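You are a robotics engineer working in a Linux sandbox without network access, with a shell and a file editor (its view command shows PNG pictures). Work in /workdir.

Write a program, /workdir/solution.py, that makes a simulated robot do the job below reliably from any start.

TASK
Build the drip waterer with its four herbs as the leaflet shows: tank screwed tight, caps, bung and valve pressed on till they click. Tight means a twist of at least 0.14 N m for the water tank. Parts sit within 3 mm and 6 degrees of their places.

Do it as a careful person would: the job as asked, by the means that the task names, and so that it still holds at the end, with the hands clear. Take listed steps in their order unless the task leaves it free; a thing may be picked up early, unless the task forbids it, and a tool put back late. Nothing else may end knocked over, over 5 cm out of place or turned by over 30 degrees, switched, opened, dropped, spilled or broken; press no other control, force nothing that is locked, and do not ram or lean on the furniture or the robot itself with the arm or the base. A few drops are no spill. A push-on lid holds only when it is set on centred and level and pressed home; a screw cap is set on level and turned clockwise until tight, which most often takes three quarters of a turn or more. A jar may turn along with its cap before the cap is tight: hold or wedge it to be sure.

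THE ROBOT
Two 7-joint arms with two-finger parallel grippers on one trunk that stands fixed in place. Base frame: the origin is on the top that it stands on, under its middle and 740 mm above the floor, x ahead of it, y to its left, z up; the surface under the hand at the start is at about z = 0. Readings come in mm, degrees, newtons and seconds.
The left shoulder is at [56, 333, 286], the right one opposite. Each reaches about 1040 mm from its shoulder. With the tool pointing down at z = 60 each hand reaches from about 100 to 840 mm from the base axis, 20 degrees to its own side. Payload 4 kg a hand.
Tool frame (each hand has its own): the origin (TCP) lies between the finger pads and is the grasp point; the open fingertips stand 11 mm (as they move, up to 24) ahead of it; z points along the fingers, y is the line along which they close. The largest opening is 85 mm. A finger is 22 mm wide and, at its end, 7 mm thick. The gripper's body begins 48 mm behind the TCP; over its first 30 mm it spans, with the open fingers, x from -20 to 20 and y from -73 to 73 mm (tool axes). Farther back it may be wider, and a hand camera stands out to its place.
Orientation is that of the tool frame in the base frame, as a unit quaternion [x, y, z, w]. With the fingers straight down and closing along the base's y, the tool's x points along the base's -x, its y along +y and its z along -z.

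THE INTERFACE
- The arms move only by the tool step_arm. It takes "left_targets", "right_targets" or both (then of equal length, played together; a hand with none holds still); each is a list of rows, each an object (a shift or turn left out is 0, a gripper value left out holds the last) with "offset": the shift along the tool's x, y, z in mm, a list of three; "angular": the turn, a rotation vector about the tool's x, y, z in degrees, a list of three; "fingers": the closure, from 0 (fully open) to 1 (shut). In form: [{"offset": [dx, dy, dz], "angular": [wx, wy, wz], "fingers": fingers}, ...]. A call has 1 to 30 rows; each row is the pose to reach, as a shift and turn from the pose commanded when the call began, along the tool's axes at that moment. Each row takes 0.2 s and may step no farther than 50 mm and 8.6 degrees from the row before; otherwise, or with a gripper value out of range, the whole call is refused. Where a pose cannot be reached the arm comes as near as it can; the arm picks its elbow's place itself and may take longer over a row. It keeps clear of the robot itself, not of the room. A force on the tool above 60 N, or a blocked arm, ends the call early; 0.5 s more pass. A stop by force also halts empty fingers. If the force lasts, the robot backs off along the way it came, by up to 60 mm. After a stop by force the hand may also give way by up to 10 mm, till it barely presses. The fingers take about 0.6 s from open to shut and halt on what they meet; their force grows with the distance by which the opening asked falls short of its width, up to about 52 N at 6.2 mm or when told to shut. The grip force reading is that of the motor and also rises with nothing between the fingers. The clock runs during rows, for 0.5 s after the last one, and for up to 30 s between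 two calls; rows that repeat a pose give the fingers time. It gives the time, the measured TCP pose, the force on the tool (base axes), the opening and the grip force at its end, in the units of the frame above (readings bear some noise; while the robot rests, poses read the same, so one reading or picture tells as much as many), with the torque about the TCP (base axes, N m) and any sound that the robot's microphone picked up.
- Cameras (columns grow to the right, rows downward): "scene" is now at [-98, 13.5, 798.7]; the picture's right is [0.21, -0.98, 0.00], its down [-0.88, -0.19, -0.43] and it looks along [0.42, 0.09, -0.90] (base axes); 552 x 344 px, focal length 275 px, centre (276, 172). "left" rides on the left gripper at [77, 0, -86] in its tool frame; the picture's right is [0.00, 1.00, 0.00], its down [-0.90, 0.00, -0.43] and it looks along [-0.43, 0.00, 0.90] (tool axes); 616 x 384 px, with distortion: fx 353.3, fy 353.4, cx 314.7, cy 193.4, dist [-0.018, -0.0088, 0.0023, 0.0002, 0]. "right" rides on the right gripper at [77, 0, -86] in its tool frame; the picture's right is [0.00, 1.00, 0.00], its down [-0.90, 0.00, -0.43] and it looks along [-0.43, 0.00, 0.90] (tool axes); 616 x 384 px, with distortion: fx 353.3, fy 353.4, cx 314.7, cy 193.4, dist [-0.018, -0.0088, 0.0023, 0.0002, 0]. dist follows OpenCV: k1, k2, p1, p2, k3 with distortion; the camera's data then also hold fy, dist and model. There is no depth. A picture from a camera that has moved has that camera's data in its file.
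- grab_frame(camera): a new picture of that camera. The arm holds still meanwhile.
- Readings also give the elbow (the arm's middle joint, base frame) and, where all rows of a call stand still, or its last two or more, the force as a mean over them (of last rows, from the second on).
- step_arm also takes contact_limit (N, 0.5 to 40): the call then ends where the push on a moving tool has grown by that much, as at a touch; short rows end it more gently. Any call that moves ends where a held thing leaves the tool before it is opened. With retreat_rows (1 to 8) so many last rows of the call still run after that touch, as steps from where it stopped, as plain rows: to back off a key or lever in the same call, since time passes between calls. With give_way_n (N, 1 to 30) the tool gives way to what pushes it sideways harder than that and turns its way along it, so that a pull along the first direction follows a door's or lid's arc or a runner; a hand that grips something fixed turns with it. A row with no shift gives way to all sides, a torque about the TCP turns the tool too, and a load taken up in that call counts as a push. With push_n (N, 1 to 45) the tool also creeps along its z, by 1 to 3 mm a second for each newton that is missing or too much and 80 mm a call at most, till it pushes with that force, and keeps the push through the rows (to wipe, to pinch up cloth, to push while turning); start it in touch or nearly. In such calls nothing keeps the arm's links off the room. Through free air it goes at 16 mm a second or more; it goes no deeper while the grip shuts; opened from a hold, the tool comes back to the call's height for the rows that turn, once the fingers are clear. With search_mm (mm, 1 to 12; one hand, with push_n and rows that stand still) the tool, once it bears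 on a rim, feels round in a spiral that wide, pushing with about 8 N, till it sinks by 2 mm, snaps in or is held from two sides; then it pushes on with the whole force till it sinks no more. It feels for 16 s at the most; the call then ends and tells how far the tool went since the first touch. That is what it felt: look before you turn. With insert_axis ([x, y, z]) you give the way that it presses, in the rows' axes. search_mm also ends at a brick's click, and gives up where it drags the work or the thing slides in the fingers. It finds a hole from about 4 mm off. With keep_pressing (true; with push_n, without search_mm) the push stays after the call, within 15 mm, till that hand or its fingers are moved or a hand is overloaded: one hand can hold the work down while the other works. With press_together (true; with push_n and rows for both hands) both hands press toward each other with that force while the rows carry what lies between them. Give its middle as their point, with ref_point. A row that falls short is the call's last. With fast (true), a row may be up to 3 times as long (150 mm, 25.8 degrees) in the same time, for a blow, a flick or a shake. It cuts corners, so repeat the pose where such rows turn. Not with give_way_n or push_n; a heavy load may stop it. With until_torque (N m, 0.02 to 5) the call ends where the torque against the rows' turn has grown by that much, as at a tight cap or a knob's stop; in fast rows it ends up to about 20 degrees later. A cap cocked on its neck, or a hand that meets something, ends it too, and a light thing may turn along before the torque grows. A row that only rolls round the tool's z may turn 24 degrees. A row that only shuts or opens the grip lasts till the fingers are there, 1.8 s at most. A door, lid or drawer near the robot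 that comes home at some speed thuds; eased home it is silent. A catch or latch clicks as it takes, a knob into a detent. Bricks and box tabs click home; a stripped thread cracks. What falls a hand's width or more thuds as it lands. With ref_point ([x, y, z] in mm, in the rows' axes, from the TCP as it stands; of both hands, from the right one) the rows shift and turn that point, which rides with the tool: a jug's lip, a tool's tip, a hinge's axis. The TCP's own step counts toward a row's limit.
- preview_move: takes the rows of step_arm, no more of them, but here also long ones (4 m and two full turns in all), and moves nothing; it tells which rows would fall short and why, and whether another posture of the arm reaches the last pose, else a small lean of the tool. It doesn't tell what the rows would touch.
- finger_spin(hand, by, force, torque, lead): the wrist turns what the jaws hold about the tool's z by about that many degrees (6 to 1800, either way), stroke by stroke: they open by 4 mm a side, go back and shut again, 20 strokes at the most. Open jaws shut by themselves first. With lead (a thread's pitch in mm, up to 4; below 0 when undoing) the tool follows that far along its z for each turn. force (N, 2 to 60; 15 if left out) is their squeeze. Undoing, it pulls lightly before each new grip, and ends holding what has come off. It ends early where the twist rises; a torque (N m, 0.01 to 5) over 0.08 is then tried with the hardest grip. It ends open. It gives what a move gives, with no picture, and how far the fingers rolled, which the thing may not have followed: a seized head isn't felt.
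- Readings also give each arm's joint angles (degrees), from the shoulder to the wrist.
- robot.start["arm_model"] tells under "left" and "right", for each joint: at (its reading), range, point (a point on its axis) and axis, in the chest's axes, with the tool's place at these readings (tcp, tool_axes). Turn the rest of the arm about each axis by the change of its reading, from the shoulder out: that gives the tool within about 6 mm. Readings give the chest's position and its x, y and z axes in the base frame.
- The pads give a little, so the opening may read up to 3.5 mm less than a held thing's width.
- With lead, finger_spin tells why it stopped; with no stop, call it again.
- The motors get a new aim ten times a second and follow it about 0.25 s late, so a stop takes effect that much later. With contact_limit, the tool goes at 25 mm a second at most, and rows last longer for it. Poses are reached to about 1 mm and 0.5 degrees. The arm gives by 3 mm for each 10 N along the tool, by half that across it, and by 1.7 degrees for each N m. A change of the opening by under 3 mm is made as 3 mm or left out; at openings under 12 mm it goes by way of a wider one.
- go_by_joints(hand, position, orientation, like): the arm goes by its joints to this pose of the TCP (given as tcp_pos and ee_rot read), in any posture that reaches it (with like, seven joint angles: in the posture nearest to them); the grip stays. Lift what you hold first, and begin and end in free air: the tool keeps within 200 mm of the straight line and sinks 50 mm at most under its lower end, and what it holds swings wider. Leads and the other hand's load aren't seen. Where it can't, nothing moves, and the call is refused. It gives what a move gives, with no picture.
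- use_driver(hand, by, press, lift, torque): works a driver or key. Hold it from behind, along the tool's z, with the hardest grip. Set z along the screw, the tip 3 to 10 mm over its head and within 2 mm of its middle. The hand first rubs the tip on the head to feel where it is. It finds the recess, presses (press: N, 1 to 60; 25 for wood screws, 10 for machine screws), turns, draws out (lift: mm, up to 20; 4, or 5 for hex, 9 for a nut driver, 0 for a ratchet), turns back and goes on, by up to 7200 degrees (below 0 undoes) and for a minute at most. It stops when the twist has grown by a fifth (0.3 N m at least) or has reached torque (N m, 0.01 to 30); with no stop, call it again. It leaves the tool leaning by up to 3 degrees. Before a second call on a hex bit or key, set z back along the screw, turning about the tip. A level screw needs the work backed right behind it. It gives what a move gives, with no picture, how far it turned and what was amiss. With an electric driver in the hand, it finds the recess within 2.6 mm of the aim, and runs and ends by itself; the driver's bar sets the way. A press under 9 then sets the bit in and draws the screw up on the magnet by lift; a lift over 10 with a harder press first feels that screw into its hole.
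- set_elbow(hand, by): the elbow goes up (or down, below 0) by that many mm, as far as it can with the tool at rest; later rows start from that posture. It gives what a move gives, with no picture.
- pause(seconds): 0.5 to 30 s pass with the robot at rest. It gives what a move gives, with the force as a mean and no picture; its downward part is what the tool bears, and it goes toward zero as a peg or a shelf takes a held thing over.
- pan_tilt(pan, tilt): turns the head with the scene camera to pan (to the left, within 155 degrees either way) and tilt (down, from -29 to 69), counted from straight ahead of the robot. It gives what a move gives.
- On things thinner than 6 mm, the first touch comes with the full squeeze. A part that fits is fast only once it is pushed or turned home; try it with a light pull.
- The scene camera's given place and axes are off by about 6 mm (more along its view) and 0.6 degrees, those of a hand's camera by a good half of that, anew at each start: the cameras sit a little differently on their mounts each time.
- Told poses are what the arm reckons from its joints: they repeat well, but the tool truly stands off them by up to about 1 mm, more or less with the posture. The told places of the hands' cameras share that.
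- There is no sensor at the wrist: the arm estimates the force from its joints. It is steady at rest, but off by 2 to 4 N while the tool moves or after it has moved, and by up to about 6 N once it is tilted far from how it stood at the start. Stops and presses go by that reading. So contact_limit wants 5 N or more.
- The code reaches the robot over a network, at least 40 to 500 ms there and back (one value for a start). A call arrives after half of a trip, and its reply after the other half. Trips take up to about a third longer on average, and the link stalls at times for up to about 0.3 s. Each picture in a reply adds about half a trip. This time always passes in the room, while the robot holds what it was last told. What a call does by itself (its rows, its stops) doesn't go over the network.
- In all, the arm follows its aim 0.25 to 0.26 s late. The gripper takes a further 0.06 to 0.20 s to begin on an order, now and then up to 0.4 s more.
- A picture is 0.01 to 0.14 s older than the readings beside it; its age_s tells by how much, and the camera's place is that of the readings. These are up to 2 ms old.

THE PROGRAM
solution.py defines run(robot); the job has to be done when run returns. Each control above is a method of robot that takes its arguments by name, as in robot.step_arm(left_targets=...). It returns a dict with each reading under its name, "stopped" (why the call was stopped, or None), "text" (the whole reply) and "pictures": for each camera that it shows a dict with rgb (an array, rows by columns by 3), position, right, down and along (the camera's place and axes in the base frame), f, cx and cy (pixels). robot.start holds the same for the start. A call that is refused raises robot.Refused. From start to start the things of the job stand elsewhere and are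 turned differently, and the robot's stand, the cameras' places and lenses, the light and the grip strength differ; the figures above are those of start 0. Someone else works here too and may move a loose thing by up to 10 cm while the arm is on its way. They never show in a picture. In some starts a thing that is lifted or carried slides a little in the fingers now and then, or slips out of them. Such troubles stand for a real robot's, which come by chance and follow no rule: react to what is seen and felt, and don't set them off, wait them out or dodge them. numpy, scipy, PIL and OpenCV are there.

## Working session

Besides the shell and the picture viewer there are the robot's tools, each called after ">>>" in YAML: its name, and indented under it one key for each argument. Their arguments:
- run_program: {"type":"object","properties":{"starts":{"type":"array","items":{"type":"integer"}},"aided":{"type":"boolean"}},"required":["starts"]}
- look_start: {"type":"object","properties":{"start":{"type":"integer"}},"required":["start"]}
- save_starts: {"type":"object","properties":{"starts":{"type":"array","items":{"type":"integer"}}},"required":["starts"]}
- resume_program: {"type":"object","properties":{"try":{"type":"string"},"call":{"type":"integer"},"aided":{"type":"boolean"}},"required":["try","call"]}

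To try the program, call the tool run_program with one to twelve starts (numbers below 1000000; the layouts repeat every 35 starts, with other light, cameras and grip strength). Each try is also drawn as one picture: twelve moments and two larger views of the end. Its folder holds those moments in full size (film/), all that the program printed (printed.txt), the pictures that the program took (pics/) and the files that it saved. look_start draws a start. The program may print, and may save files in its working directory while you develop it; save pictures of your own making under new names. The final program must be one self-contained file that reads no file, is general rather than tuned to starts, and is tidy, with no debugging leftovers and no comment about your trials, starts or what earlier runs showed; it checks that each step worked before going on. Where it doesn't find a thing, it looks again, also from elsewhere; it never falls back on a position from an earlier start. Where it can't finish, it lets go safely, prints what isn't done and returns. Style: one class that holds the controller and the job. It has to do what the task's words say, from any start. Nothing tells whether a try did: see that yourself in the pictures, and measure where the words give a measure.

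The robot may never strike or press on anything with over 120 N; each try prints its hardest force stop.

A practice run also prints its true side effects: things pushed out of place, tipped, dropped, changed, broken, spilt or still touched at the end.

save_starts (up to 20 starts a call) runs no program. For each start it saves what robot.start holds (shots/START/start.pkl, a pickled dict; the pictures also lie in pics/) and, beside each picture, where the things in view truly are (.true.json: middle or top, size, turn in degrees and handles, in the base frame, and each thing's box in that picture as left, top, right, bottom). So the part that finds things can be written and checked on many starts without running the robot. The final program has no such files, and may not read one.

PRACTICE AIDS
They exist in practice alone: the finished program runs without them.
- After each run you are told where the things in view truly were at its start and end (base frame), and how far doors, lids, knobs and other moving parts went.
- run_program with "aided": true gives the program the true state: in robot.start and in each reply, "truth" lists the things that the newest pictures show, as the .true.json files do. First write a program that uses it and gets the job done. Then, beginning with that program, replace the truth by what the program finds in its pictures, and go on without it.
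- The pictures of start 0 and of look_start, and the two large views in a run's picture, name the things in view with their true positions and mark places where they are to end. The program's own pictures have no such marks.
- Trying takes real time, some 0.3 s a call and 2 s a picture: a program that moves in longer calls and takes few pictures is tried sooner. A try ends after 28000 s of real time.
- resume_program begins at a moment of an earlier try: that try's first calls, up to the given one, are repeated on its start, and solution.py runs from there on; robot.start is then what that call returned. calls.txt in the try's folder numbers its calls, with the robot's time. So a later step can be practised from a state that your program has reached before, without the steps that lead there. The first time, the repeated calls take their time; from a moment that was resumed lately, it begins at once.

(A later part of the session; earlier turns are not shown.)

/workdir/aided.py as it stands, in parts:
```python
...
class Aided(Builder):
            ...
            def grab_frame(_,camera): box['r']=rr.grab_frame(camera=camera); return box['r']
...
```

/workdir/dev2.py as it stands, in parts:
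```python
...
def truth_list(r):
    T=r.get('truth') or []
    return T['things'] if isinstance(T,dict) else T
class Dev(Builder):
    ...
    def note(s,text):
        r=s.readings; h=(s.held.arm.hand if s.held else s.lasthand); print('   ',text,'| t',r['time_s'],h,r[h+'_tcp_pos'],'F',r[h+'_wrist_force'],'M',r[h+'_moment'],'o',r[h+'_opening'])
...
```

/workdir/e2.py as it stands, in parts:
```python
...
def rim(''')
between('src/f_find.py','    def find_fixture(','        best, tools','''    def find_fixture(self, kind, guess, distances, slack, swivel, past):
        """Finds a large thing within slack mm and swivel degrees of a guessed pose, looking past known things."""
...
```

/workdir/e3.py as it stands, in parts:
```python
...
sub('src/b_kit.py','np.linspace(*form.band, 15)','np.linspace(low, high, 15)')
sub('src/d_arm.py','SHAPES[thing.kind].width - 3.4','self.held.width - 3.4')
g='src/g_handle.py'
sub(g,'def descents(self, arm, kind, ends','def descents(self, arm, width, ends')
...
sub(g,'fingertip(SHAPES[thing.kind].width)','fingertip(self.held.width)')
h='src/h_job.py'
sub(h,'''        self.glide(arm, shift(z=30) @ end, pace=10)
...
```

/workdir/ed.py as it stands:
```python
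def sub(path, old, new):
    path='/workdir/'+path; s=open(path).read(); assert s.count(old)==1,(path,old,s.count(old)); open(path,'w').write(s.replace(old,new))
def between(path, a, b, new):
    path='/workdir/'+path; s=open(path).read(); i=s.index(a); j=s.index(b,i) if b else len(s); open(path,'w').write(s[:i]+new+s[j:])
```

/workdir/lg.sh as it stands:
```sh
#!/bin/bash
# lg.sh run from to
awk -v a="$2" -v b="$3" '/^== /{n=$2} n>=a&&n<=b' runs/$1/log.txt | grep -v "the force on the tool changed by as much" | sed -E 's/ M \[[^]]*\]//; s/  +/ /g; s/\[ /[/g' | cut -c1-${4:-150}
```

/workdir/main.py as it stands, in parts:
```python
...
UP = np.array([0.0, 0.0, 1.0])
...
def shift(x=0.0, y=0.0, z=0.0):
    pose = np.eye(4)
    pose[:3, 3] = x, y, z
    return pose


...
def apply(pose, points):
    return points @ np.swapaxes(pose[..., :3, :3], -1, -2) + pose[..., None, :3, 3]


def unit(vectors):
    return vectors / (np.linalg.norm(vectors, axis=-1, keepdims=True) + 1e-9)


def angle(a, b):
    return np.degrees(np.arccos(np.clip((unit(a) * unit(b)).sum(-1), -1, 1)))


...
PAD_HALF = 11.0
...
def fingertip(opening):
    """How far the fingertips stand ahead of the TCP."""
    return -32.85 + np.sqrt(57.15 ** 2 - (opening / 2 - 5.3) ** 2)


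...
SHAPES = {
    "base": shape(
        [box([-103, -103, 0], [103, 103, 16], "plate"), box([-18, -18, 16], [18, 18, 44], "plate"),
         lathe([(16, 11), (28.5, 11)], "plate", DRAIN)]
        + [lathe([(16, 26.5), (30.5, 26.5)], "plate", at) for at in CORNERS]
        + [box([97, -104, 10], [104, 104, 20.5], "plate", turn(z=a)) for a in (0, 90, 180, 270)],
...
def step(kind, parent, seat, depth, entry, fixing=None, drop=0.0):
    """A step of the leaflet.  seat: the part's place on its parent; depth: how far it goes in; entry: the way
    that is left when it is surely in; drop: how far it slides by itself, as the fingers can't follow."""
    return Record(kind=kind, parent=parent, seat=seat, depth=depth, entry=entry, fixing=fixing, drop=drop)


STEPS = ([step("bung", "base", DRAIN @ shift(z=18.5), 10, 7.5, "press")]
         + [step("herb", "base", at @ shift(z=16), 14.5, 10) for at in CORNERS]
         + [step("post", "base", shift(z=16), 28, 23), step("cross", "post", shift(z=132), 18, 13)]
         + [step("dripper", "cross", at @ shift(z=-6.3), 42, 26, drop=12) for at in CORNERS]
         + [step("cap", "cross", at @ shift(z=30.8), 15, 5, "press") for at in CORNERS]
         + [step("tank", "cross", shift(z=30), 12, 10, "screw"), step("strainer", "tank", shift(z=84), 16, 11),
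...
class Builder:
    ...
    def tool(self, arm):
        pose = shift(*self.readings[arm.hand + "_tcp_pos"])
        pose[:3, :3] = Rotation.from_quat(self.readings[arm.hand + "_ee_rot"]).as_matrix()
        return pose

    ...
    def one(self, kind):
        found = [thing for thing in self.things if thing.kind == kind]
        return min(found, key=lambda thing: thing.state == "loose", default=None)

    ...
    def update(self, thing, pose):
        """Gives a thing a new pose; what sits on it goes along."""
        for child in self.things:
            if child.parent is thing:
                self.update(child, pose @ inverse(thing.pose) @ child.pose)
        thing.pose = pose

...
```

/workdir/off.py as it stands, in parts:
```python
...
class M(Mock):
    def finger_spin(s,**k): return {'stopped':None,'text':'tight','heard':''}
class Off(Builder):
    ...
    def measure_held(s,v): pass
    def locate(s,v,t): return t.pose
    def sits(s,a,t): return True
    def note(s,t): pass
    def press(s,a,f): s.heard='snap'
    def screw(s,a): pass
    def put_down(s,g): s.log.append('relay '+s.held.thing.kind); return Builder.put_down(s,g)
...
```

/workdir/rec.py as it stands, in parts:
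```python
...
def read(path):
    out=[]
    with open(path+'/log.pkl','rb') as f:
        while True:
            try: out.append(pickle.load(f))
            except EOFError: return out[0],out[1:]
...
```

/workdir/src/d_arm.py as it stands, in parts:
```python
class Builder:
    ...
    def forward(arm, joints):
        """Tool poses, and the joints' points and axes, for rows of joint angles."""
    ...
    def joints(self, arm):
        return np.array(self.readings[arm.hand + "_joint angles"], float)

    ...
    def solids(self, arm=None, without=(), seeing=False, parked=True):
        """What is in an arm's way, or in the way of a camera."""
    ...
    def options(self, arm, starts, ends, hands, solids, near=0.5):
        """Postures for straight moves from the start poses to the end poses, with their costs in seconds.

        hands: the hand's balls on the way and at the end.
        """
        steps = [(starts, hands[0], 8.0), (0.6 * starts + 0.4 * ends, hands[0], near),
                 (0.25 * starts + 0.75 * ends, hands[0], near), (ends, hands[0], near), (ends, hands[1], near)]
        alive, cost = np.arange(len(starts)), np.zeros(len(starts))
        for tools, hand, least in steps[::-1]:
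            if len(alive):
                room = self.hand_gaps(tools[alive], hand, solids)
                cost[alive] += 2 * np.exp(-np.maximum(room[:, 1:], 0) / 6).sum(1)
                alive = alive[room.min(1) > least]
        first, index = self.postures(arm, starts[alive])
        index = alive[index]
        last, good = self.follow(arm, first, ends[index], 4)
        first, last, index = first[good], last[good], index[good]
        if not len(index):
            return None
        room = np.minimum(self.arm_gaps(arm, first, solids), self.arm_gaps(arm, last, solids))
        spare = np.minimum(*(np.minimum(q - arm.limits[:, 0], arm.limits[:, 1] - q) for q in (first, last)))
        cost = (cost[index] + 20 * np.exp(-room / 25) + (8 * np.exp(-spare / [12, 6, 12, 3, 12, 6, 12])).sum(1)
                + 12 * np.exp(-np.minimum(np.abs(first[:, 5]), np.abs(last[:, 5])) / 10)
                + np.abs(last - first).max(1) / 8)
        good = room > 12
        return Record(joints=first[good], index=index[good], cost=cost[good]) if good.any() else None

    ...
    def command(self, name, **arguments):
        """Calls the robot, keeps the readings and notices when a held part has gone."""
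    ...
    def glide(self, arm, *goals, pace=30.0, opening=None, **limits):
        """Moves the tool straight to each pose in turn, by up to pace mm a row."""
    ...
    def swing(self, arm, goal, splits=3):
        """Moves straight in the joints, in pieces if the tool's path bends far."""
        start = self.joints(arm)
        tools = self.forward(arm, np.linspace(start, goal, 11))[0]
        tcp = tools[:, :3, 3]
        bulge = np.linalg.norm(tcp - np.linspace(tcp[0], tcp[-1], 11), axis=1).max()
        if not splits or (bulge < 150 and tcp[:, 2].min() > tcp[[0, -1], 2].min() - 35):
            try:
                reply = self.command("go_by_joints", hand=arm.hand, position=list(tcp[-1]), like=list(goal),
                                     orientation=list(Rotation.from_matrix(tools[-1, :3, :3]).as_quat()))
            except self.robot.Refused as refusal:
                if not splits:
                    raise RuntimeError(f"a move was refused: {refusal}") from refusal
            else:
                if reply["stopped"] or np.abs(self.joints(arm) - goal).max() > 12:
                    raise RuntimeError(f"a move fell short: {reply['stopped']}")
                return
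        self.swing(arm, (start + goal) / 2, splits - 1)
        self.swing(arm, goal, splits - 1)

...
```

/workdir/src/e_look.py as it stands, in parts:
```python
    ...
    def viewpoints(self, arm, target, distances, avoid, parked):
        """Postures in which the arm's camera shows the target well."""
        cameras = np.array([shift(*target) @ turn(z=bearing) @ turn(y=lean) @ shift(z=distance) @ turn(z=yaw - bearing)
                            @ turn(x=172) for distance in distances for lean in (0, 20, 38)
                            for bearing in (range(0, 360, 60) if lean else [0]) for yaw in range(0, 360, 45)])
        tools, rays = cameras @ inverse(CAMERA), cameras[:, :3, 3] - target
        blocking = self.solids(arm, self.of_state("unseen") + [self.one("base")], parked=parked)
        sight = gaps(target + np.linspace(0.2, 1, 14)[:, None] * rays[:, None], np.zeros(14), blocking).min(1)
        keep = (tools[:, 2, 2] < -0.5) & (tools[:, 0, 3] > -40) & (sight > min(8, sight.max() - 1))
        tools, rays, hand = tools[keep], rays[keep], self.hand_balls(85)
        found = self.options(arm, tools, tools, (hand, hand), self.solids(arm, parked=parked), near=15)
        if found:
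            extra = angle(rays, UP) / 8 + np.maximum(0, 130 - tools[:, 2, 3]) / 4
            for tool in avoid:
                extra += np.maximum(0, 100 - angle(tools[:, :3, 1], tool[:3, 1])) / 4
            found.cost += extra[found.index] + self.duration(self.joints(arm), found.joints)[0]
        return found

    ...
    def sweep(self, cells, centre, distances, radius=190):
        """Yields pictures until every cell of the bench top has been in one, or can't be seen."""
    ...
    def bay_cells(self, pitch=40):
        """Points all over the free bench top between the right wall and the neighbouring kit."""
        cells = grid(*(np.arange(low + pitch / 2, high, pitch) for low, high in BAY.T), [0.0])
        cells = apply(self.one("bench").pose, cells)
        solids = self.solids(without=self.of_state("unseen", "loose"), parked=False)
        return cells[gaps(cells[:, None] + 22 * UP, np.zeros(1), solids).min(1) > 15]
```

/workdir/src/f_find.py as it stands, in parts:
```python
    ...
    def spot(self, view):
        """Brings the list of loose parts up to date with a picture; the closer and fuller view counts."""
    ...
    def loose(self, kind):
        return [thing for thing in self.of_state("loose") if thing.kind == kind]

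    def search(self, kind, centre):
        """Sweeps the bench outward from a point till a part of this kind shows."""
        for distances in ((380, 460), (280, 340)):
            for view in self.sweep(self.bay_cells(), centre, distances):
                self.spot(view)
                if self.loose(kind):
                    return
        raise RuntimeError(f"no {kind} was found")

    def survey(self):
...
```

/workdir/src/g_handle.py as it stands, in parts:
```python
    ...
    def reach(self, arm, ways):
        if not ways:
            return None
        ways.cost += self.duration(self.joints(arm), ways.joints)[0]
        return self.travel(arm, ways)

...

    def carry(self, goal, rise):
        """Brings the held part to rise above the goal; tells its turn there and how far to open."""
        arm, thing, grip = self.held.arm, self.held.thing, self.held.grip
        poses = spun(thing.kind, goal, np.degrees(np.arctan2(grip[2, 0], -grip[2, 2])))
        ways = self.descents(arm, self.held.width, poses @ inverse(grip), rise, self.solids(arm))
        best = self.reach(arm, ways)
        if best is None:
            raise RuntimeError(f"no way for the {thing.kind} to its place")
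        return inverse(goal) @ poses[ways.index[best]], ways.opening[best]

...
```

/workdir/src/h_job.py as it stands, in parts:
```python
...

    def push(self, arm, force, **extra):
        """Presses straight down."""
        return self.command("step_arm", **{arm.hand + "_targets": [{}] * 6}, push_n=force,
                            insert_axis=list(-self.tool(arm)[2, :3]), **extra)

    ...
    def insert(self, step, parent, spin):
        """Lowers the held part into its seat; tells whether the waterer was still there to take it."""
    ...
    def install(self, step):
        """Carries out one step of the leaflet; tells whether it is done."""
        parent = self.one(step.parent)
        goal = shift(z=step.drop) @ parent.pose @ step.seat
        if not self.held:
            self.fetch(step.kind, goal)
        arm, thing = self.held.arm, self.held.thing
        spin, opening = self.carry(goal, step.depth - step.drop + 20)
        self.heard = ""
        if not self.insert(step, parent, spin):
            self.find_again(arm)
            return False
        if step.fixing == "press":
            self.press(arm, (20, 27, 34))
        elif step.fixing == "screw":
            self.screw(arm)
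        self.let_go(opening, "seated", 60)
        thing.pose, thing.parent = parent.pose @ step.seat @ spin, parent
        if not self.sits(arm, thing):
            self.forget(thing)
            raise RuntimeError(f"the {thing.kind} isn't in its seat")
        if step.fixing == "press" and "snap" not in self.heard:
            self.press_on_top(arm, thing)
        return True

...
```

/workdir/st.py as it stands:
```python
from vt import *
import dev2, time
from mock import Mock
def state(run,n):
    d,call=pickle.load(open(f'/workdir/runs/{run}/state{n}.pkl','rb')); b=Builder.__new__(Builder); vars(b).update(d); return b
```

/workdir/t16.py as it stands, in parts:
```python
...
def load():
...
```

View /workdir/tmp/a.png

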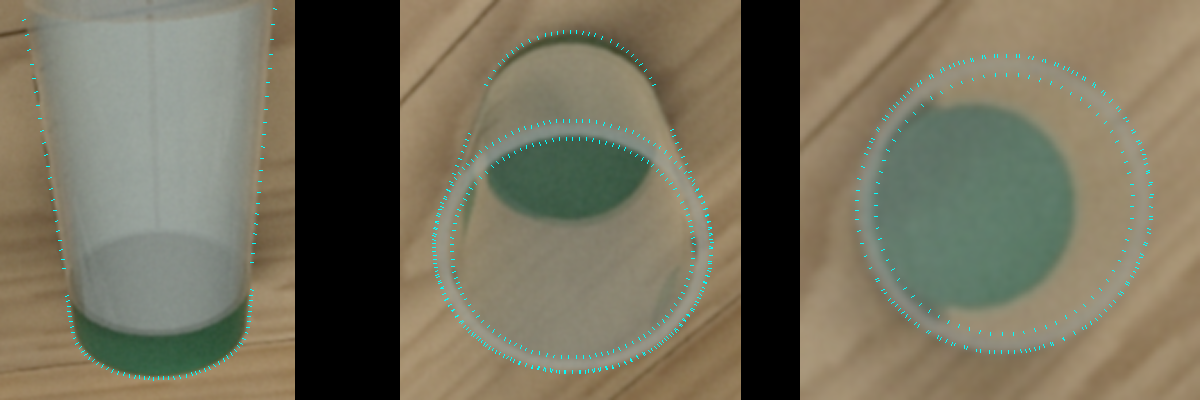

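```bash
cd /workdir; cat > t34.py <<'E'
from vt import *
from st import state
for run in ('021_start0','021_start2'):
    st,L=rec.read('runs/'+run)
    for n in range(11,15):
        d,c0=pickle.load(open(f'runs/{run}/state{n}.pkl','rb')); d1,c1=pickle.load(open(f'runs/{run}/state{n+1}.pkl','rb'))
        b=state(run,n); cr=b.one('cross').pose; out=unit((cr@STEPS[n].seat-cr)[:3,3]*[1,1,0]); row=[]
        for m in range(c0,c1):
            name,k,r=L[m]
            if name=='step_arm' and 'push_n' in k:
                h='left' if 'left_targets' in k else 'right'; b.readings.update(r); T=b.tool(b.arms[h])
                if not row: row.append(f'y-out {angle(T[:3,1],out):.0f} tilt {angle(T[:3,2],-UP):.0f} z.out {T[:3,2]@out:.2f} o {r[h+"_opening"]}')
                F=np.array(r[h+'_wrist_force']); row.append(f"{k['push_n']}:z{T[2,3]:.1f},Fo{F@out:.0f}{'*' if r.get('heard') else ''}")
        print(run,n,*row)
E
python3 t34.py; cat exp7.py
```

```text
021_start0 11 y-out 90 tilt 1 z.out 0.01 o 24.5 20:z194.6,Fo6 27:z189.7,Fo11 34:z185.1,Fo14* 8:z189.9,Fo8
021_start0 12 y-out 91 tilt 2 z.out 0.03 o 24.8 20:z191.8,Fo7 27:z185.0,Fo10* 8:z187.6,Fo8
021_start0 13 y-out 73 tilt 1 z.out -0.01 o 24.5 20:z193.6,Fo10 27:z189.4,Fo14 34:z185.1,Fo17* 8:z189.6,Fo10
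021_start0 14 y-out 91 tilt 0 z.out 0.00 o 24.5 20:z193.4,Fo10 27:z189.0,Fo13 34:z185.8,Fo17* 8:z189.4,Fo8
021_start2 11 y-out 104 tilt 2 z.out 0.01 o 25.0 20:z195.1,Fo8 27:z189.9,Fo12* 8:z192.5,Fo7
021_start2 12 y-out 119 tilt 15 z.out 0.23 o 25.0 20:z196.0,Fo7 27:z190.2,Fo9 34:z187.6,Fo13 8:z193.7,Fo7 25:z208.2,Fo8 35:z203.6,Fo11 45:z200.1,Fo14 45:z198.5,Fo15 8:z209.1,Fo6
021_start2 13 y-out 134 tilt 14 z.out 0.18 o 25.0 20:z195.5,Fo5 27:z191.3,Fo9 34:z187.2,Fo10 8:z193.4,Fo6 25:z209.9,Fo9 35:z204.3,Fo13* 8:z211.9,Fo5
021_start2 14 y-out 105 tilt 30 z.out -0.48 o 25.0 20:z197.3,Fo7 27:z192.0,Fo12 34:z187.7,Fo12* 8:z193.5,Fo6
from dev2 import *
def run(robot):
    d,n=pickle.load(open('/workdir/runs/021_start2/state12.pkl','rb')); b=Builder.__new__(Builder); vars(b).update(d); b.robot=robot; b.readings.update(robot.start); arm=b.arms['right']
    robot.grab_frame(camera='right')
    def show(tag,r):
        T=truth_list(r); c=[t for t in T if t['name']=='pipe cross'][0]; near=lambda nm:min((t for t in T if t['name']==nm),key=lambda t:np.linalg.norm(np.subtract(t['centre'],r['right_tcp_pos']))); k=near('dripper cap'); dr=near('dripper')
        print(tag,r['right_tcp_pos'],'tool tilt %.0f'%angle(b.tool(arm)[:3,2],-UP),r['right_wrist_force'],r['right_moment'],r.get('heard'),r['stopped'],'cross',c['centre'],c['tilt'],'cap',k['centre'],k['tilt'],'dr',dr['centre'],dr['tilt'])
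    cross=b.one('cross').pose; out=unit((b.tool(arm)[:3,3]-cross[:3,3])*[1,1,0]); axis=np.cross(UP,out); now=0; R0=b.tool(arm)[:3,:3]
    for f in (6,12,17,22,27,32,37,42,8):
        tilt=np.interp(f,[0,6,13,26,33,44],[2,7,9.5,13,15,18]); by=tilt-now; now=tilt; tool=b.tool(arm); loc=tool[:3,:3].T
        rows=[{'angular':list(loc@axis*by*min(1,(k+1)/3))} for k in range(6)]
        down=-(turn(*axis*tilt)[:3,2])
        show(f,b.command('step_arm',right_targets=rows,push_n=f,insert_axis=list(loc@down)))
```

```bash
cd /workdir; cat runs/023_start2/printed.txt | cut -c1-260; cat runs/022_start2/printed.txt | cut -c1-260 | head -12; tail -3 runs/023_start2/calls.txt | cut -c1-200; python3 - <<'E'
from st import *
b=state('021_start2',12); cr=b.one('cross').pose; print(cr, unit((cr@STEPS[12].seat-cr)[:3,3]*[1,1,0]))
E
ls runs/021_start2/film | head -20
```

```text
6 [245.3, 114.9, 196.7] tool tilt 9 [-4.5, 1.7, 9.1] [0.24, 0.12, -0.05] None None cross [309.0, 52.0, 171.0] 9 cap [250.0, 112.0, 179.0] 13 dr [253.0, 110.0, 158.0] 9
12 [245.3, 116.0, 195.9] tool tilt 8 [-6.6, 4.6, 9.2] [-0.03, 0.12, 0.13] None None cross [309.0, 52.0, 170.0] 9 cap [250.0, 113.0, 179.0] 15 dr [253.0, 111.0, 157.0] 9
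17 [244.0, 116.9, 193.4] tool tilt 8 [-8.1, 5.1, 14.7] [0.32, 0.29, 0.02] None None cross [308.0, 52.0, 170.0] 10 cap [250.0, 114.0, 177.0] 16 dr [253.0, 111.0, 155.0] 10
22 [244.0, 117.5, 190.4] tool tilt 7 [-10.3, 5.0, 17.8] [0.2, 0.27, -0.03] snap None cross [308.0, 53.0, 171.0] 11 cap [250.0, 114.0, 174.0] 12 dr [253.0, 112.0, 154.0] 11
27 [243.6, 118.6, 188.9] tool tilt 7 [-12.3, 7.7, 24.6] [0.23, 0.28, -0.08] None None cross [307.0, 54.0, 171.0] 12 cap [249.0, 115.0, 173.0] 13 dr [253.0, 112.0, 152.0] 12
32 [243.3, 119.1, 187.5] tool tilt 7 [-14.1, 9.4, 27.5] [-0.01, 0.35, 0.02] None None cross [307.0, 54.0, 171.0] 13 cap [249.0, 115.0, 172.0] 13 dr [253.0, 112.0, 151.0] 13
37 [243.3, 119.7, 185.8] tool tilt 7 [-17.2, 10.6, 33.1] [0.11, 0.12, 0.07] None None cross [308.0, 55.0, 171.0] 14 cap [249.0, 116.0, 170.0] 14 dr [253.0, 113.0, 150.0] 14
42 [242.7, 120.4, 183.2] tool tilt 7 [-18.7, 12.3, 36.4] [-0.11, 0.06, 0.14] None None cross [307.0, 56.0, 171.0] 15 cap [249.0, 117.0, 169.0] 15 dr [253.0, 113.0, 148.0] 15
8 [248.0, 112.6, 193.4] tool tilt 9 [-10.1, 4.8, 11.9] [0.09, 0.09, -0.12] None None cross [311.0, 51.0, 172.0] 9 cap [252.0, 110.0, 178.0] 9 dr [254.0, 108.0, 157.0] 9
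12 [240.9, 117.4, 191.7] tool tilt 14 [-3.6, 0.4, 11.1] [-0.04, 0.15, -0.03] None None cross [304.0, 57.0, 171.0] 12 cap [243.0, 2.0, 190.0] 12
20 [238.0, 118.7, 188.9] tool tilt 13 [-4.6, 0.0, 18.6] [-0.03, -0.03, -0.07] None None cross [301.0, 59.0, 170.0] 14 cap [240.0, 4.0, 190.0] 14
27 [235.6, 120.4, 185.2] tool tilt 13 [-3.8, -0.6, 26.1] [-0.2, 0.05, -0.02] None None cross [299.0, 60.0, 170.0] 16 cap [237.0, 6.0, 189.0] 16
34 [233.4, 121.0, 182.1] tool tilt 13 [-3.4, -1.4, 32.0] [-0.25, -0.07, -0.16] None None cross [298.0, 61.0, 171.0] 18 cap [236.0, 7.0, 188.0] 18
8 [235.0, 117.4, 188.5] tool tilt 14 [0.1, -0.6, 10.6] [-0.02, -0.21, -0.18] None None cross [300.0, 58.0, 171.0] 14 cap [239.0, 3.0, 189.0] 14
314 768.1 s step_arm
315 770.2 s step_arm
316 772.3 s step_arm
[[ -1.   -0.    0.  308.7]
 [  0.   -1.    0.   51.1]
 [  0.    0.    1.  148. ]
 [  0.    0.    0.    1. ]] [-0.7  0.7  0. ]
00_0s.png
01_49s.png
02_96s.png
03_229s.png
04_367s.png
05_566s.png
06_779s.png
07_966s.png
08_1191s.png
09_1635s.png
10_2015s.png
11_2367s.png
```

```bash
cd /workdir; cat > e1.py <<'E'
from ed import *
sub('src/d_arm.py','''                + 12 * np.exp(-np.minimum(np.abs(first[:, 5]), np.abs(last[:, 5])) / 10)
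''','''                + np.exp(-np.minimum(np.abs(first), np.abs(last))[:, [1, 5]] / 10) @ [4, 12]
''')
sub('src/d_arm.py','''                if reply["stopped"] or np.abs(self.joints(arm) - goal).max() > 12:
                    raise RuntimeError(f"a move fell short: {reply['stopped']}")
''','''                wanted, reached = self.forward(arm, np.array([goal, self.joints(arm)]))[1]
                if reply["stopped"] or np.abs(wanted - reached).max() > 60:
                    raise RuntimeError(f"a move fell short: {reply['stopped']}")
''')
between('src/h_job.py','    def push(','    def locate(','''    def push(self, arm, force, move=np.zeros(6), **extra):
        """Presses straight down, while the tool makes a move that is given in the base's axes."""
        axes = self.tool(arm)[:3, :3]
        rows = [{"offset": list(share * move[:3] @ axes), "angular": list(share * move[3:] @ axes)}
                for share in (0.25, 0.5, 0.75, 1, 1, 1)]
        return self.command("step_arm", **{arm.hand + "_targets": rows}, push_n=force, insert_axis=list(-axes[2]),
                            **extra)

''')
between('src/h_job.py','    def press(','    def screw(','''    def press(self, arm, forces, tip):
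        """Pushes harder and harder till a snap has been heard, then eases off.

        tip: the level direction in which the seat tips under the push, or zeros; the hand tips along.
        """
        move = np.r_[6 * tip, 11 * np.cross(UP, tip)]
        self.push(arm, 12, move)
        for force in forces:
            if "snap" not in self.heard:
                self.push(arm, force)
                self.note(f"pressed {force}")
        self.push(arm, 6, -move)
        self.note("eased")

    def press_on_top(self, arm, thing, tip):
        """Presses a part home with the shut fingertips."""
        tool, top = self.tool(arm), apply(thing.pose, UP[None] * SHAPES[thing.kind].points.max(0))[0]
        low = np.clip(-5 * tool[2, 0], -1, 1) * PAD_HALF
        end = shift(*top - apply(tool, np.array([[low, 0, fingertip(0)]]))[0]) @ tool
        self.glide(arm, shift(z=12) @ end, pace=10, opening=0)
        self.glide(arm, shift(z=-6) @ end, pace=3, contact_limit=6)
        self.press(arm, (25, 35, 45, 45), tip)
        self.glide(arm, shift(z=15) @ end, tool, pace=10)

''')
sub('src/h_job.py','''        spin, opening = self.carry(goal, step.depth - step.drop + 20)
''','''        tip = unit((goal - parent.pose)[:3, 3] * [1, 1, 0]) * (step.kind == "cap")
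        spin, opening = self.carry(goal, step.depth - step.drop + 20, tip)
''')
sub('src/h_job.py','self.press(arm, (20, 27, 34))','self.press(arm, (20, 27, 34), tip)')
sub('src/h_job.py','self.press_on_top(arm, thing)','self.press_on_top(arm, thing, tip)')
sub('src/g_handle.py','''    def carry(self, goal, rise):
        """Brings the held part to rise above the goal; tells its turn there and how far to open."""
''','''    def carry(self, goal, rise, across=np.zeros(3)):
        """Brings the held part to rise above the goal, best with the jaws square to across; tells the part's
        turn there and how far to open."""
''')
sub('src/g_handle.py','''rise, self.solids(arm))
        best = self.reach(arm, ways)
''','''rise, self.solids(arm))
        if ways:
            ways.cost += 20 * np.abs(poses[ways.index, :3, 1] @ across)
        best = self.reach(arm, ways)
''')
sub('src/f_find.py','''        for distances in ((380, 460), (280, 340)):
            for view in self.sweep(self.bay_cells(), centre, distances):
                self.spot(view)
                if self.loose(kind):
                    return
        raise RuntimeError(f"no {kind} was found")
''','''        for distances in ((400, 480), (330, 380)):
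            for view in self.sweep(self.bay_cells(), centre, distances):
                self.spot(view)
                if self.loose(kind):
                    return
        raise RuntimeError(f"no {kind} was found")
''')
sub('src/e_look.py','np.maximum(0, 130 - tools[:, 2, 3]) / 4','np.maximum(0, 150 - tools[:, 2, 3]) / 2')
sub('off.py','def press(s,a,f)','def press(s,a,f,t)')
E
python3 e1.py; python3 build.py; cat > solution.py <<'E'
import sys; sys.path.insert(0,'/workdir')
import dev2
def run(robot): dev2.run(robot,resume=('021_start0',15))
E
```

```text
(no output)
```

>>> resume_program:
  try: "021_start0"
  call: 332
  aided: true

```text
start 0: the program ran to its end; ended at 899 s after 84 calls; force stops 0; side effects: none; picture: runs/024_start0/film.png
truly, at the start (base frame, mm): waterer base middle [243.0, 163.0, 22.0], turned -98.0 degrees; square post middle [462.0, -155.0, 79.0], turned -90.0 degrees; pipe cross middle [167.0, 487.0, 21.0], turned 109.0 degrees; potted herb middle [117.0, -36.0, 42.0], turned -41.0 degrees; dripper middle [312.0, -156.0, 6.0], turned 143.0 degrees; potted herb middle [65.0, -156.0, 42.0], turned -113.0 degrees; dripper middle [468.0, -231.0, 6.0], turned 121.0 degrees; potted herb middle [324.0, -9.0, 42.0], turned -53.0 degrees; dripper middle [219.0, -79.0, 6.0], turned 105.0 degrees; potted herb middle [353.0, -325.0, 42.0], turned -171.0 degrees; dripper middle [262.0, -277.0, 6.0], turned -58.0 degrees; tank strainer middle [533.0, 544.0, 16.0], turned 127.0 degrees; tank lid middle [574.0, 410.0, 15.0], turned 69.0 degrees; dripper cap middle [217.0, -212.0, 10.0], turned -57.0 degrees; dripper cap middle [442.0, 28.0, 10.0], turned 162.0 degrees; dripper cap middle [414.0, 219.0, 10.0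], turned -141.0 degrees
truly, at the end (base frame, mm): waterer base middle [243.0, 163.0, 22.0], turned -98.0 degrees; square post middle [243.0, 163.0, 91.0], turned -8.0 degrees; pipe cross middle [243.0, 163.0, 169.0], turned 171.0 degrees; potted herb middle [178.0, 113.0, 58.0], turned -77.0 degrees; potted herb middle [193.0, 229.0, 58.0], turned 179.0 degrees; potted herb middle [308.0, 212.0, 58.0], turned -31.0 degrees; potted herb middle [293.0, 97.0, 58.0], turned -59.0 degrees; tank strainer middle [243.0, 164.0, 278.0], turned 91.0 degrees; tank lid middle [242.0, 164.0, 301.0], turned 46.0 degrees; dripper cap middle [309.0, 211.0, 189.0], turned 52.0 degrees; dripper cap middle [194.0, 229.0, 189.0], turned -158.0 degrees; dripper cap middle [177.0, 114.0, 189.0], turned 125.0 degrees; dripper cap middle [291.0, 97.0, 189.0], turned -66.0 degrees; water tank middle [243.0, 163.0, 230.0], turned -143.0 degrees; air valve middle [242.0, 164.0, 319.0], turned 156.0 degrees; drain bung middle [166.0, 174.0, 31.0], turned 29.0 degrees
ok 18  t 898.3 cpu 24
```

```bash
cd /workdir; ./lg.sh 024_start0 15 18 260
```

```text
== 15 tank call 332 t 670.5 cpu 1
 pick left tank [372.3 357.1 29.5] ('to', array([377.5, 417.5, 0. ]), array([0., 0., 1.]))
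 [337] confirm tank sup 0.95 n 99 ch [-2. -0.1 0. 0. 0. -0.7] at [371.5 357.4 29.5] err None None
 picked True o 58.8 tilt 15
 [345] fit_held tank sup 0.51 n 643 ch [-0.8 -0.1 0.8 -0. 0.5 -0.1] at [377.7 418.3 93.5] err None None
 [345] held tank slide [-0.9 -0.1 0.8 -0. 0.5 -0.1] err None None
 pick left tank [377.5 417.5 50. ] seated
 [352] confirm tank sup 0.76 n 351 ch [-0.3 -1.3 0. 0. 0. 0. ] at [377.2 416.2 50. ] err None None
 picked True o 58.5 tilt 0
 [359] fit_held tank sup 0.44 n 245 ch [0.4 0. -0.5 -0. -0.3 -0. ] at [242.7 163.4 260.1] err None None
 [359] held tank slide [0.4 0. -0.5 -0. -0.3 -0. ] err None None
 [359] locate cross sup 0.86 n 140 ch [-0.3 0.2 -0.3 -0.4 -0.4 -3. ] at [242.4 163.3 168.7] err [-0.6 0.3 -0.3] (170.0, 0)
 left 6.4 | t 745.8 left [241.9, 163.1, 261.4] F [0.2, -0.2, 0.5] o 58.5
 pushed, left 6.1 | t 747.6 left [242.0, 162.6, 261.1] F [0.8, -0.1, 11.1] o 58.5
 [363] fingers rolled: 720.0
 [363] strokes: 5
 spun | t 796.8 left [243.6, 163.0, 259.4] F [-0.6, 0.4, -0.9] o 72.4
 [366] sits tank sup 0.75 n 422 ch [0.2 0.9 1.7 0.3 0.1 0. ] at [242.6 164.3 229.7] err None None
== 16 strainer call 366 t 799.6 cpu 17
 pick left strainer [535.3 542.1 15.5] seated
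 [370] confirm strainer sup 0.79 n 171 ch [0.8 1.5 0. 0. 0. 0. ] at [532.1 543.6 15.5] err [-0.9 -0.4 -0.5] (127.0, 0)
 picked True o 58.5 tilt 0
 [376] fit_held strainer sup 0.72 n 281 ch [0. -0.1 0.4 -0.1 -1.5 0. ] at [242.2 163.4 312.8] err [-0.8 0.4 -1.2] (88.0, 0)
 [376] held strainer slide [0.2 -0.2 0.4 -0.1 -1.5 0. ] err [-0.8 0.4 -1.2] 0
 [376] locate tank sup 0.34 n 174 ch [-0.8 0.3 0.6 -0.1 0.2 0. ] at [241.7 163.7 228.6] err None None
 left 0.1 | t 823.1 left [241.3, 163.3, 299.5] F [0.1, 0.8, 0.1] o 58.5
 [381] sits strainer sup 0.91 n 180 ch [0.1 0.1 0.4 -0.8 -0.5 0. ] at [241.8 163.7 277.9] err [-0.2 0.7 -0.1] (88.0, 0)
== 17 lid call 381 t 826.3 cpu 19
 pick left lid [573.9 409.2 15. ] seated
 [384] confirm lid sup 0.93 n 116 ch [-0.3 0.7 0. 0. 0. 0. ] at [573.6 409.9 15. ] err [-0.4 -0.1 0. ] (69.0, 0)
 picked True o 21.8 tilt 0
 [391] fit_held lid sup 0.70 n 123 ch [-0.4 0. 0.6 0. 0. -0. ] at [241.1 163.5 327.6] err [-0.9 -0.5 -0.4] (45.0, 0)
 [391] held lid slide [-0.5 0. 0.6 0. 0. -0. ] err [-0.9 -0.5 -0.4] 0
 [391] locate strainer sup 0.79 n 29 ch [-0.3 -0.8 -0.3 -1.5 -0.3 0. ] at [241.4 162.8 277.2] err [-0.6 -0.2 -0.8] (88.0, 0)
 left -1.0 | t 849.1 left [241.2, 164.8, 330.9] F [0.4, -1.0, 0.4] o 21.8
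 [396] sits lid sup 0.98 n 90 ch [-0.1 0.8 -2.2 -0.7 -0.3 0. ] at [241.3 163.6 299.8] err [-0.7 -0.4 -1.2] (45.0, 0)
== 18 valve call 396 t 852.4 cpu 22
 pick left valve [247.1 19.4 8.7] seated
 [400] confirm valve sup 1.00 n 40 ch [-0.5 0.2 0. 0. 0. 0.1] at [246.8 20.1 8.7] err None None
 picked True o 18.0 tilt 45
 [408] fit_held valve sup 1.00 n 39 ch [0.7 -0.5 0.1 0.2 -0.4 -0.2] at [241.3 161.4 348.8] err None None
 [408] held valve slide [0.8 -0.4 0.1 0.2 -0.4 -0.2] err None None
 [408] locate lid sup 0.96 n 94 ch [2.1 1.2 -1.7 -0.4 -0.8 0. ] at [243.5 164.1 300.3] err [1.5 0.1 -0.7] (45.0, 0)
 left 4.4 | t 889.0 left [226.4, 171.9, 344.3] F [-1.2, -0.5, -2.4] o 18.0
 [411] heard: snap
 pushed, left -1.0 | t 890.8 left [226.2, 171.3, 338.7] F [-0.9, 0.3, 10.2] o 18.0
 eased | t 894.5 left [226.3, 171.6, 338.7] F [-2.3, 0.1, 6.1] o 18.0
 [416] sits valve sup 0.94 n 34 ch [-1.6 0.3 -0.6 -0.7 0.8 0. ] at [241.9 164.4 318.9] err None None
```

View /workdir/runs/024_start0/film.png

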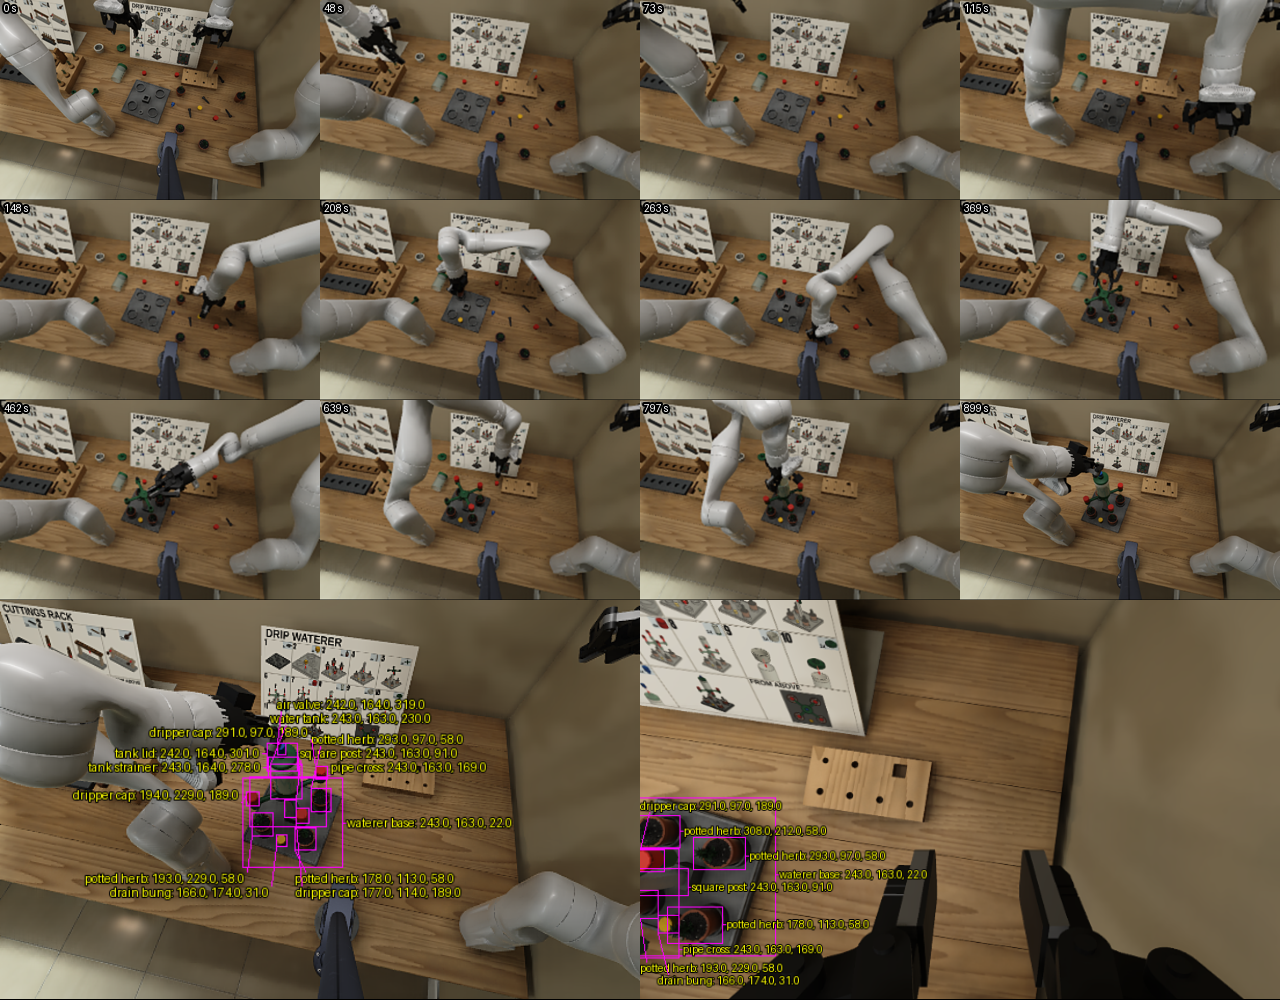

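```bash
cd /workdir; sed -n 355,366p runs/024_start0/calls.txt; cat > exp8.py <<'E'
from dev2 import *
def run(robot):
    def show(tag,r):
        txt=[l for l in r['text'].split('\n') if l and not l.startswith(('left joints','right joints','time_s','left_','right_','chest','head'))]
        print(tag,r['time_s'],r['left_tcp_pos'],r['left_wrist_force'],r['left_moment'],r['left_opening'],r['left_joint angles'][6],txt,[k for k in r if not k.startswith(('left','right','chest','head'))])
        for cam in ('left','scene'):
            T=truth_list(robot.grab_frame(camera=cam))
            print('    ',cam,[(t['name'],t['centre'],t['yaw'],t['tilt']) for t in T if t['name'] in ('water tank','pipe cross','waterer base')])
    for k in range(7):
        r=robot.finger_spin(hand='left',by=240,force=20,torque=0.22,lead=2); show(k,r)
        if r['stopped']: break
E
cat > solution.py <<'E'
import sys; sys.path.insert(0,'/workdir')
from exp8 import run
E
```

```text
355 735.2 s step_arm
356 737.3 s step_arm
357 739.7 s go_by_joints
358 741.4 s go_by_joints
359 741.5 s grab_frame
360 744.0 s step_arm
361 745.8 s step_arm
362 747.6 s step_arm
363 796.8 s finger_spin
364 797.8 s step_arm
365 799.6 s step_arm
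366 799.8 s grab_frame
```

>>> resume_program:
  try: "024_start0"
  call: 362
  aided: true

```text
start 0: the program ran to its end; ended at 863 s after 15 calls; force stops 0; side effects: none; picture: runs/025_start0/film.png
truly, at the start (base frame, mm): waterer base middle [243.0, 163.0, 22.0], turned -98.0 degrees; square post middle [462.0, -155.0, 79.0], turned -90.0 degrees; pipe cross middle [167.0, 487.0, 21.0], turned 109.0 degrees; potted herb middle [117.0, -36.0, 42.0], turned -41.0 degrees; dripper middle [312.0, -156.0, 6.0], turned 143.0 degrees; potted herb middle [65.0, -156.0, 42.0], turned -113.0 degrees; dripper middle [468.0, -231.0, 6.0], turned 121.0 degrees; potted herb middle [324.0, -9.0, 42.0], turned -53.0 degrees; dripper middle [219.0, -79.0, 6.0], turned 105.0 degrees; potted herb middle [353.0, -325.0, 42.0], turned -171.0 degrees; dripper middle [262.0, -277.0, 6.0], turned -58.0 degrees; tank strainer middle [533.0, 544.0, 16.0], turned 127.0 degrees; tank lid middle [574.0, 410.0, 15.0], turned 69.0 degrees; dripper cap middle [217.0, -212.0, 10.0], turned -57.0 degrees; dripper cap middle [442.0, 28.0, 10.0], turned 162.0 degrees; dripper cap middle [414.0, 219.0, 10.0], turned -141.0 degrees
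truly, at the end (base frame, mm): waterer base middle [243.0, 163.0, 22.0], turned -98.0 degrees; square post middle [243.0, 163.0, 91.0], turned -9.0 degrees; pipe cross middle [243.0, 163.0, 169.0], turned 171.0 degrees; potted herb middle [178.0, 113.0, 58.0], turned -77.0 degrees; potted herb middle [193.0, 229.0, 58.0], turned 179.0 degrees; potted herb middle [308.0, 212.0, 58.0], turned -31.0 degrees; potted herb middle [293.0, 97.0, 58.0], turned -59.0 degrees; tank strainer middle [533.0, 544.0, 16.0], turned 127.0 degrees; dripper cap middle [309.0, 211.0, 189.0], turned 51.0 degrees; dripper cap middle [195.0, 230.0, 189.0], turned -159.0 degrees; dripper cap middle [176.0, 115.0, 189.0], turned 125.0 degrees; dripper cap middle [291.0, 97.0, 189.0], turned -66.0 degrees; water tank middle [243.0, 163.0, 228.0], turned -144.0 degrees; air valve middle [247.0, 19.0, 9.0], turned 169.0 degrees; drain bung middle [166.0, 174.0, 31.0], turned 29.0 degrees; waterer leaflet middle [613.0, 128.0, 133.0], turned -90.0 degrees
rs rolled', 'strokes', 'truth', 'pictures']
     left [('waterer base', [243.0, 163.0, 22.0], -98.0, 0), ('pipe cross', [243.0, 163.0, 169.0], 169.0, 0), ('water tank', [243.0, 163.0, 233.0], -23.0, 0)]
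     scene [('waterer base', [243.0, 163.0, 22.0], -98.0, 0), ('pipe cross', [243.0, 163.0, 169.0], 169.0, 0), ('water tank', [243.0, 163.0, 233.0], -23.0, 0)]
1 788.4 [243.1, 163.2, 259.3] [-0.3, 0.1, -1.7] [-0.22, -0.01, 0.02] 72.4 116.1 ['fingers rolled: 240.0', 'strokes: 3'] ['stopped', 'text', 'time_s', 'fingers rolled', 'strokes', 'truth', 'pictures']
     left [('waterer base', [243.0, 163.0, 22.0], -98.0, 0), ('pipe cross', [243.0, 163.0, 169.0], 171.0, 0), ('water tank', [243.0, 163.0, 232.0], 98.0, 0)]
     scene [('waterer base', [243.0, 163.0, 22.0], -98.0, 0), ('pipe cross', [243.0, 163.0, 169.0], 171.0, 0), ('water tank', [243.0, 163.0, 232.0], 98.0, 0)]
2 808.3 [242.0, 163.7, 259.2] [-0.4, 1.8, -2.4] [-0.34, 0.02, 0.03] 72.4 164.2 ['fingers rolled: 240.0', 'strokes: 2'] ['stopped', 'text', 'time_s', 'fingers rolled', 'strokes', 'truth', 'pictures']
     left [('waterer base', [243.0, 163.0, 22.0], -98.0, 0), ('pipe cross', [243.0, 163.0, 169.0], 171.0, 0), ('water tank', [243.0, 163.0, 230.0], -142.0, 0)]
     scene [('waterer base', [243.0, 163.0, 22.0], -98.0, 0), ('pipe cross', [243.0, 163.0, 169.0], 171.0, 0), ('water tank', [243.0, 163.0, 230.0], -142.0, 0)]
3 837.6 [242.4, 163.7, 258.9] [0.1, -0.4, -1.9] [-0.05, 0.16, 0.06] 72.4 74.6 ['fingers rolled: 240.0', 'strokes: 3'] ['stopped', 'text', 'time_s', 'fingers rolled', 'strokes', 'truth', 'pictures']
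     left [('waterer base', [243.0, 163.0, 22.0], -98.0, 0), ('pipe cross', [243.0, 163.0, 169.0], 170.0, 0), ('water tank', [243.0, 163.0, 229.0], -21.0, 0)]
     scene [('waterer base', [243.0, 163.0, 22.0], -98.0, 0), ('pipe cross', [243.0, 163.0, 169.0], 170.0, 0), ('water tank', [243.0, 163.0, 229.0], -21.0, 0)]
4 862.9 [241.8, 164.6, 258.8] [-0.7, -0.4, -2.6] [-0.03, 0.0, 0.01] 72.4 44.4 ['fingers rolled: 121.0', 'strokes: 4', 'stopped: the twist at the wrist rose to the torque asked for'] ['stopped', 'text', 'time_s', 'fingers rolled', 'strokes', 'truth', 'pictures']
     left [('waterer base', [243.0, 163.0, 22.0], -98.0, 0), ('pipe cross', [243.0, 163.0, 169.0], 171.0, 0), ('water tank', [243.0, 163.0, 228.0], -144.0, 0)]
     scene [('waterer base', [243.0, 163.0, 22.0], -98.0, 0), ('pipe cross', [243.0, 163.0, 169.0], 171.0, 0), ('water tank', [243.0, 163.0, 228.0], -144.0, 0)]
```

```bash
cd /workdir; cat > exp8.py <<'E'
from dev2 import *
def run(robot):
    def show(tag,r):
        txt=[l for l in r['text'].split('\n') if l and not l.startswith(('left joints','right joints','time_s','left_','right_','chest','head'))]
        T=truth_list(robot.grab_frame(camera='left'))
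        print(tag,r['time_s'],r['left_moment'],txt,[(t['centre'][2],t['yaw']) for t in T if t['name'] in ('water tank','pipe cross','waterer base')])
    show('a',robot.finger_spin(hand='left',by=1500,force=20,torque=0.2,lead=2))
    for q in (0.2,0.26,0.33,0.42,0.55):
        show(q,robot.finger_spin(hand='left',by=60,force=20,torque=q,lead=2))
E
```

```text
(no output)
```

>>> resume_program:
  try: "024_start0"
  call: 362
  aided: true

```text
start 0: the program ran to its end; ended at 881 s after 12 calls; force stops 0; side effects: none; picture: runs/026_start0/film.png
truly, at the start (base frame, mm): waterer base middle [243.0, 163.0, 22.0], turned -98.0 degrees; square post middle [462.0, -155.0, 79.0], turned -90.0 degrees; pipe cross middle [167.0, 487.0, 21.0], turned 109.0 degrees; potted herb middle [117.0, -36.0, 42.0], turned -41.0 degrees; dripper middle [312.0, -156.0, 6.0], turned 143.0 degrees; potted herb middle [65.0, -156.0, 42.0], turned -113.0 degrees; dripper middle [468.0, -231.0, 6.0], turned 121.0 degrees; potted herb middle [324.0, -9.0, 42.0], turned -53.0 degrees; dripper middle [219.0, -79.0, 6.0], turned 105.0 degrees; potted herb middle [353.0, -325.0, 42.0], turned -171.0 degrees; dripper middle [262.0, -277.0, 6.0], turned -58.0 degrees; tank strainer middle [533.0, 544.0, 16.0], turned 127.0 degrees; tank lid middle [574.0, 410.0, 15.0], turned 69.0 degrees; dripper cap middle [217.0, -212.0, 10.0], turned -57.0 degrees; dripper cap middle [442.0, 28.0, 10.0], turned 162.0 degrees; dripper cap middle [414.0, 219.0, 10.0], turned -141.0 degrees
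truly, at the end (base frame, mm): waterer base middle [243.0, 163.0, 22.0], turned -98.0 degrees; square post middle [243.0, 163.0, 91.0], turned -9.0 degrees; pipe cross middle [243.0, 163.0, 169.0], turned 171.0 degrees; potted herb middle [178.0, 113.0, 58.0], turned -77.0 degrees; potted herb middle [193.0, 229.0, 58.0], turned 179.0 degrees; potted herb middle [308.0, 212.0, 58.0], turned -31.0 degrees; potted herb middle [293.0, 97.0, 58.0], turned -59.0 degrees; tank strainer middle [533.0, 544.0, 16.0], turned 127.0 degrees; tank lid middle [574.0, 410.0, 15.0], turned 69.0 degrees; dripper cap middle [310.0, 211.0, 189.0], turned 51.0 degrees; dripper cap middle [195.0, 230.0, 189.0], turned -159.0 degrees; dripper cap middle [176.0, 115.0, 189.0], turned 124.0 degrees; dripper cap middle [291.0, 96.0, 189.0], turned -66.0 degrees; water tank middle [243.0, 163.0, 228.0], turned -144.0 degrees; air valve middle [247.0, 19.0, 9.0], turned 169.0 degrees; drain bung middle [166.0, 174.0, 31.0], turned 29.0 degrees
a 809.8 [-0.1, -0.08, -0.09] ['fingers rolled: 900.0', 'strokes: 6'] [(22.0, -98.0), (169.0, 171.0), (229.0, 39.0)]
0.2 823.1 [-0.11, 0.05, -0.05] ['fingers rolled: 60.0', 'strokes: 1'] [(22.0, -98.0), (169.0, 169.0), (229.0, -21.0)]
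0.26 836.5 [-0.1, 0.12, 0.09] ['fingers rolled: 60.0', 'strokes: 1'] [(22.0, -98.0), (169.0, 169.0), (229.0, -81.0)]
0.33 849.6 [-0.1, 0.23, 0.03] ['fingers rolled: 60.0', 'strokes: 1'] [(22.0, -98.0), (169.0, 172.0), (228.0, -136.0)]
0.42 868.6 [-0.03, 0.2, 0.01] ['fingers rolled: 11.0', 'strokes: 2', 'stopped: the twist at the wrist rose to the torque asked for'] [(22.0, -98.0), (169.0, 173.0), (228.0, -142.0)]
0.55 880.8 [0.05, 0.21, -0.06] ['fingers rolled: 2.0', 'strokes: 2', 'stopped: the twist at the wrist rose to the torque asked for'] [(22.0, -98.0), (169.0, 171.0), (228.0, -144.0)]
```

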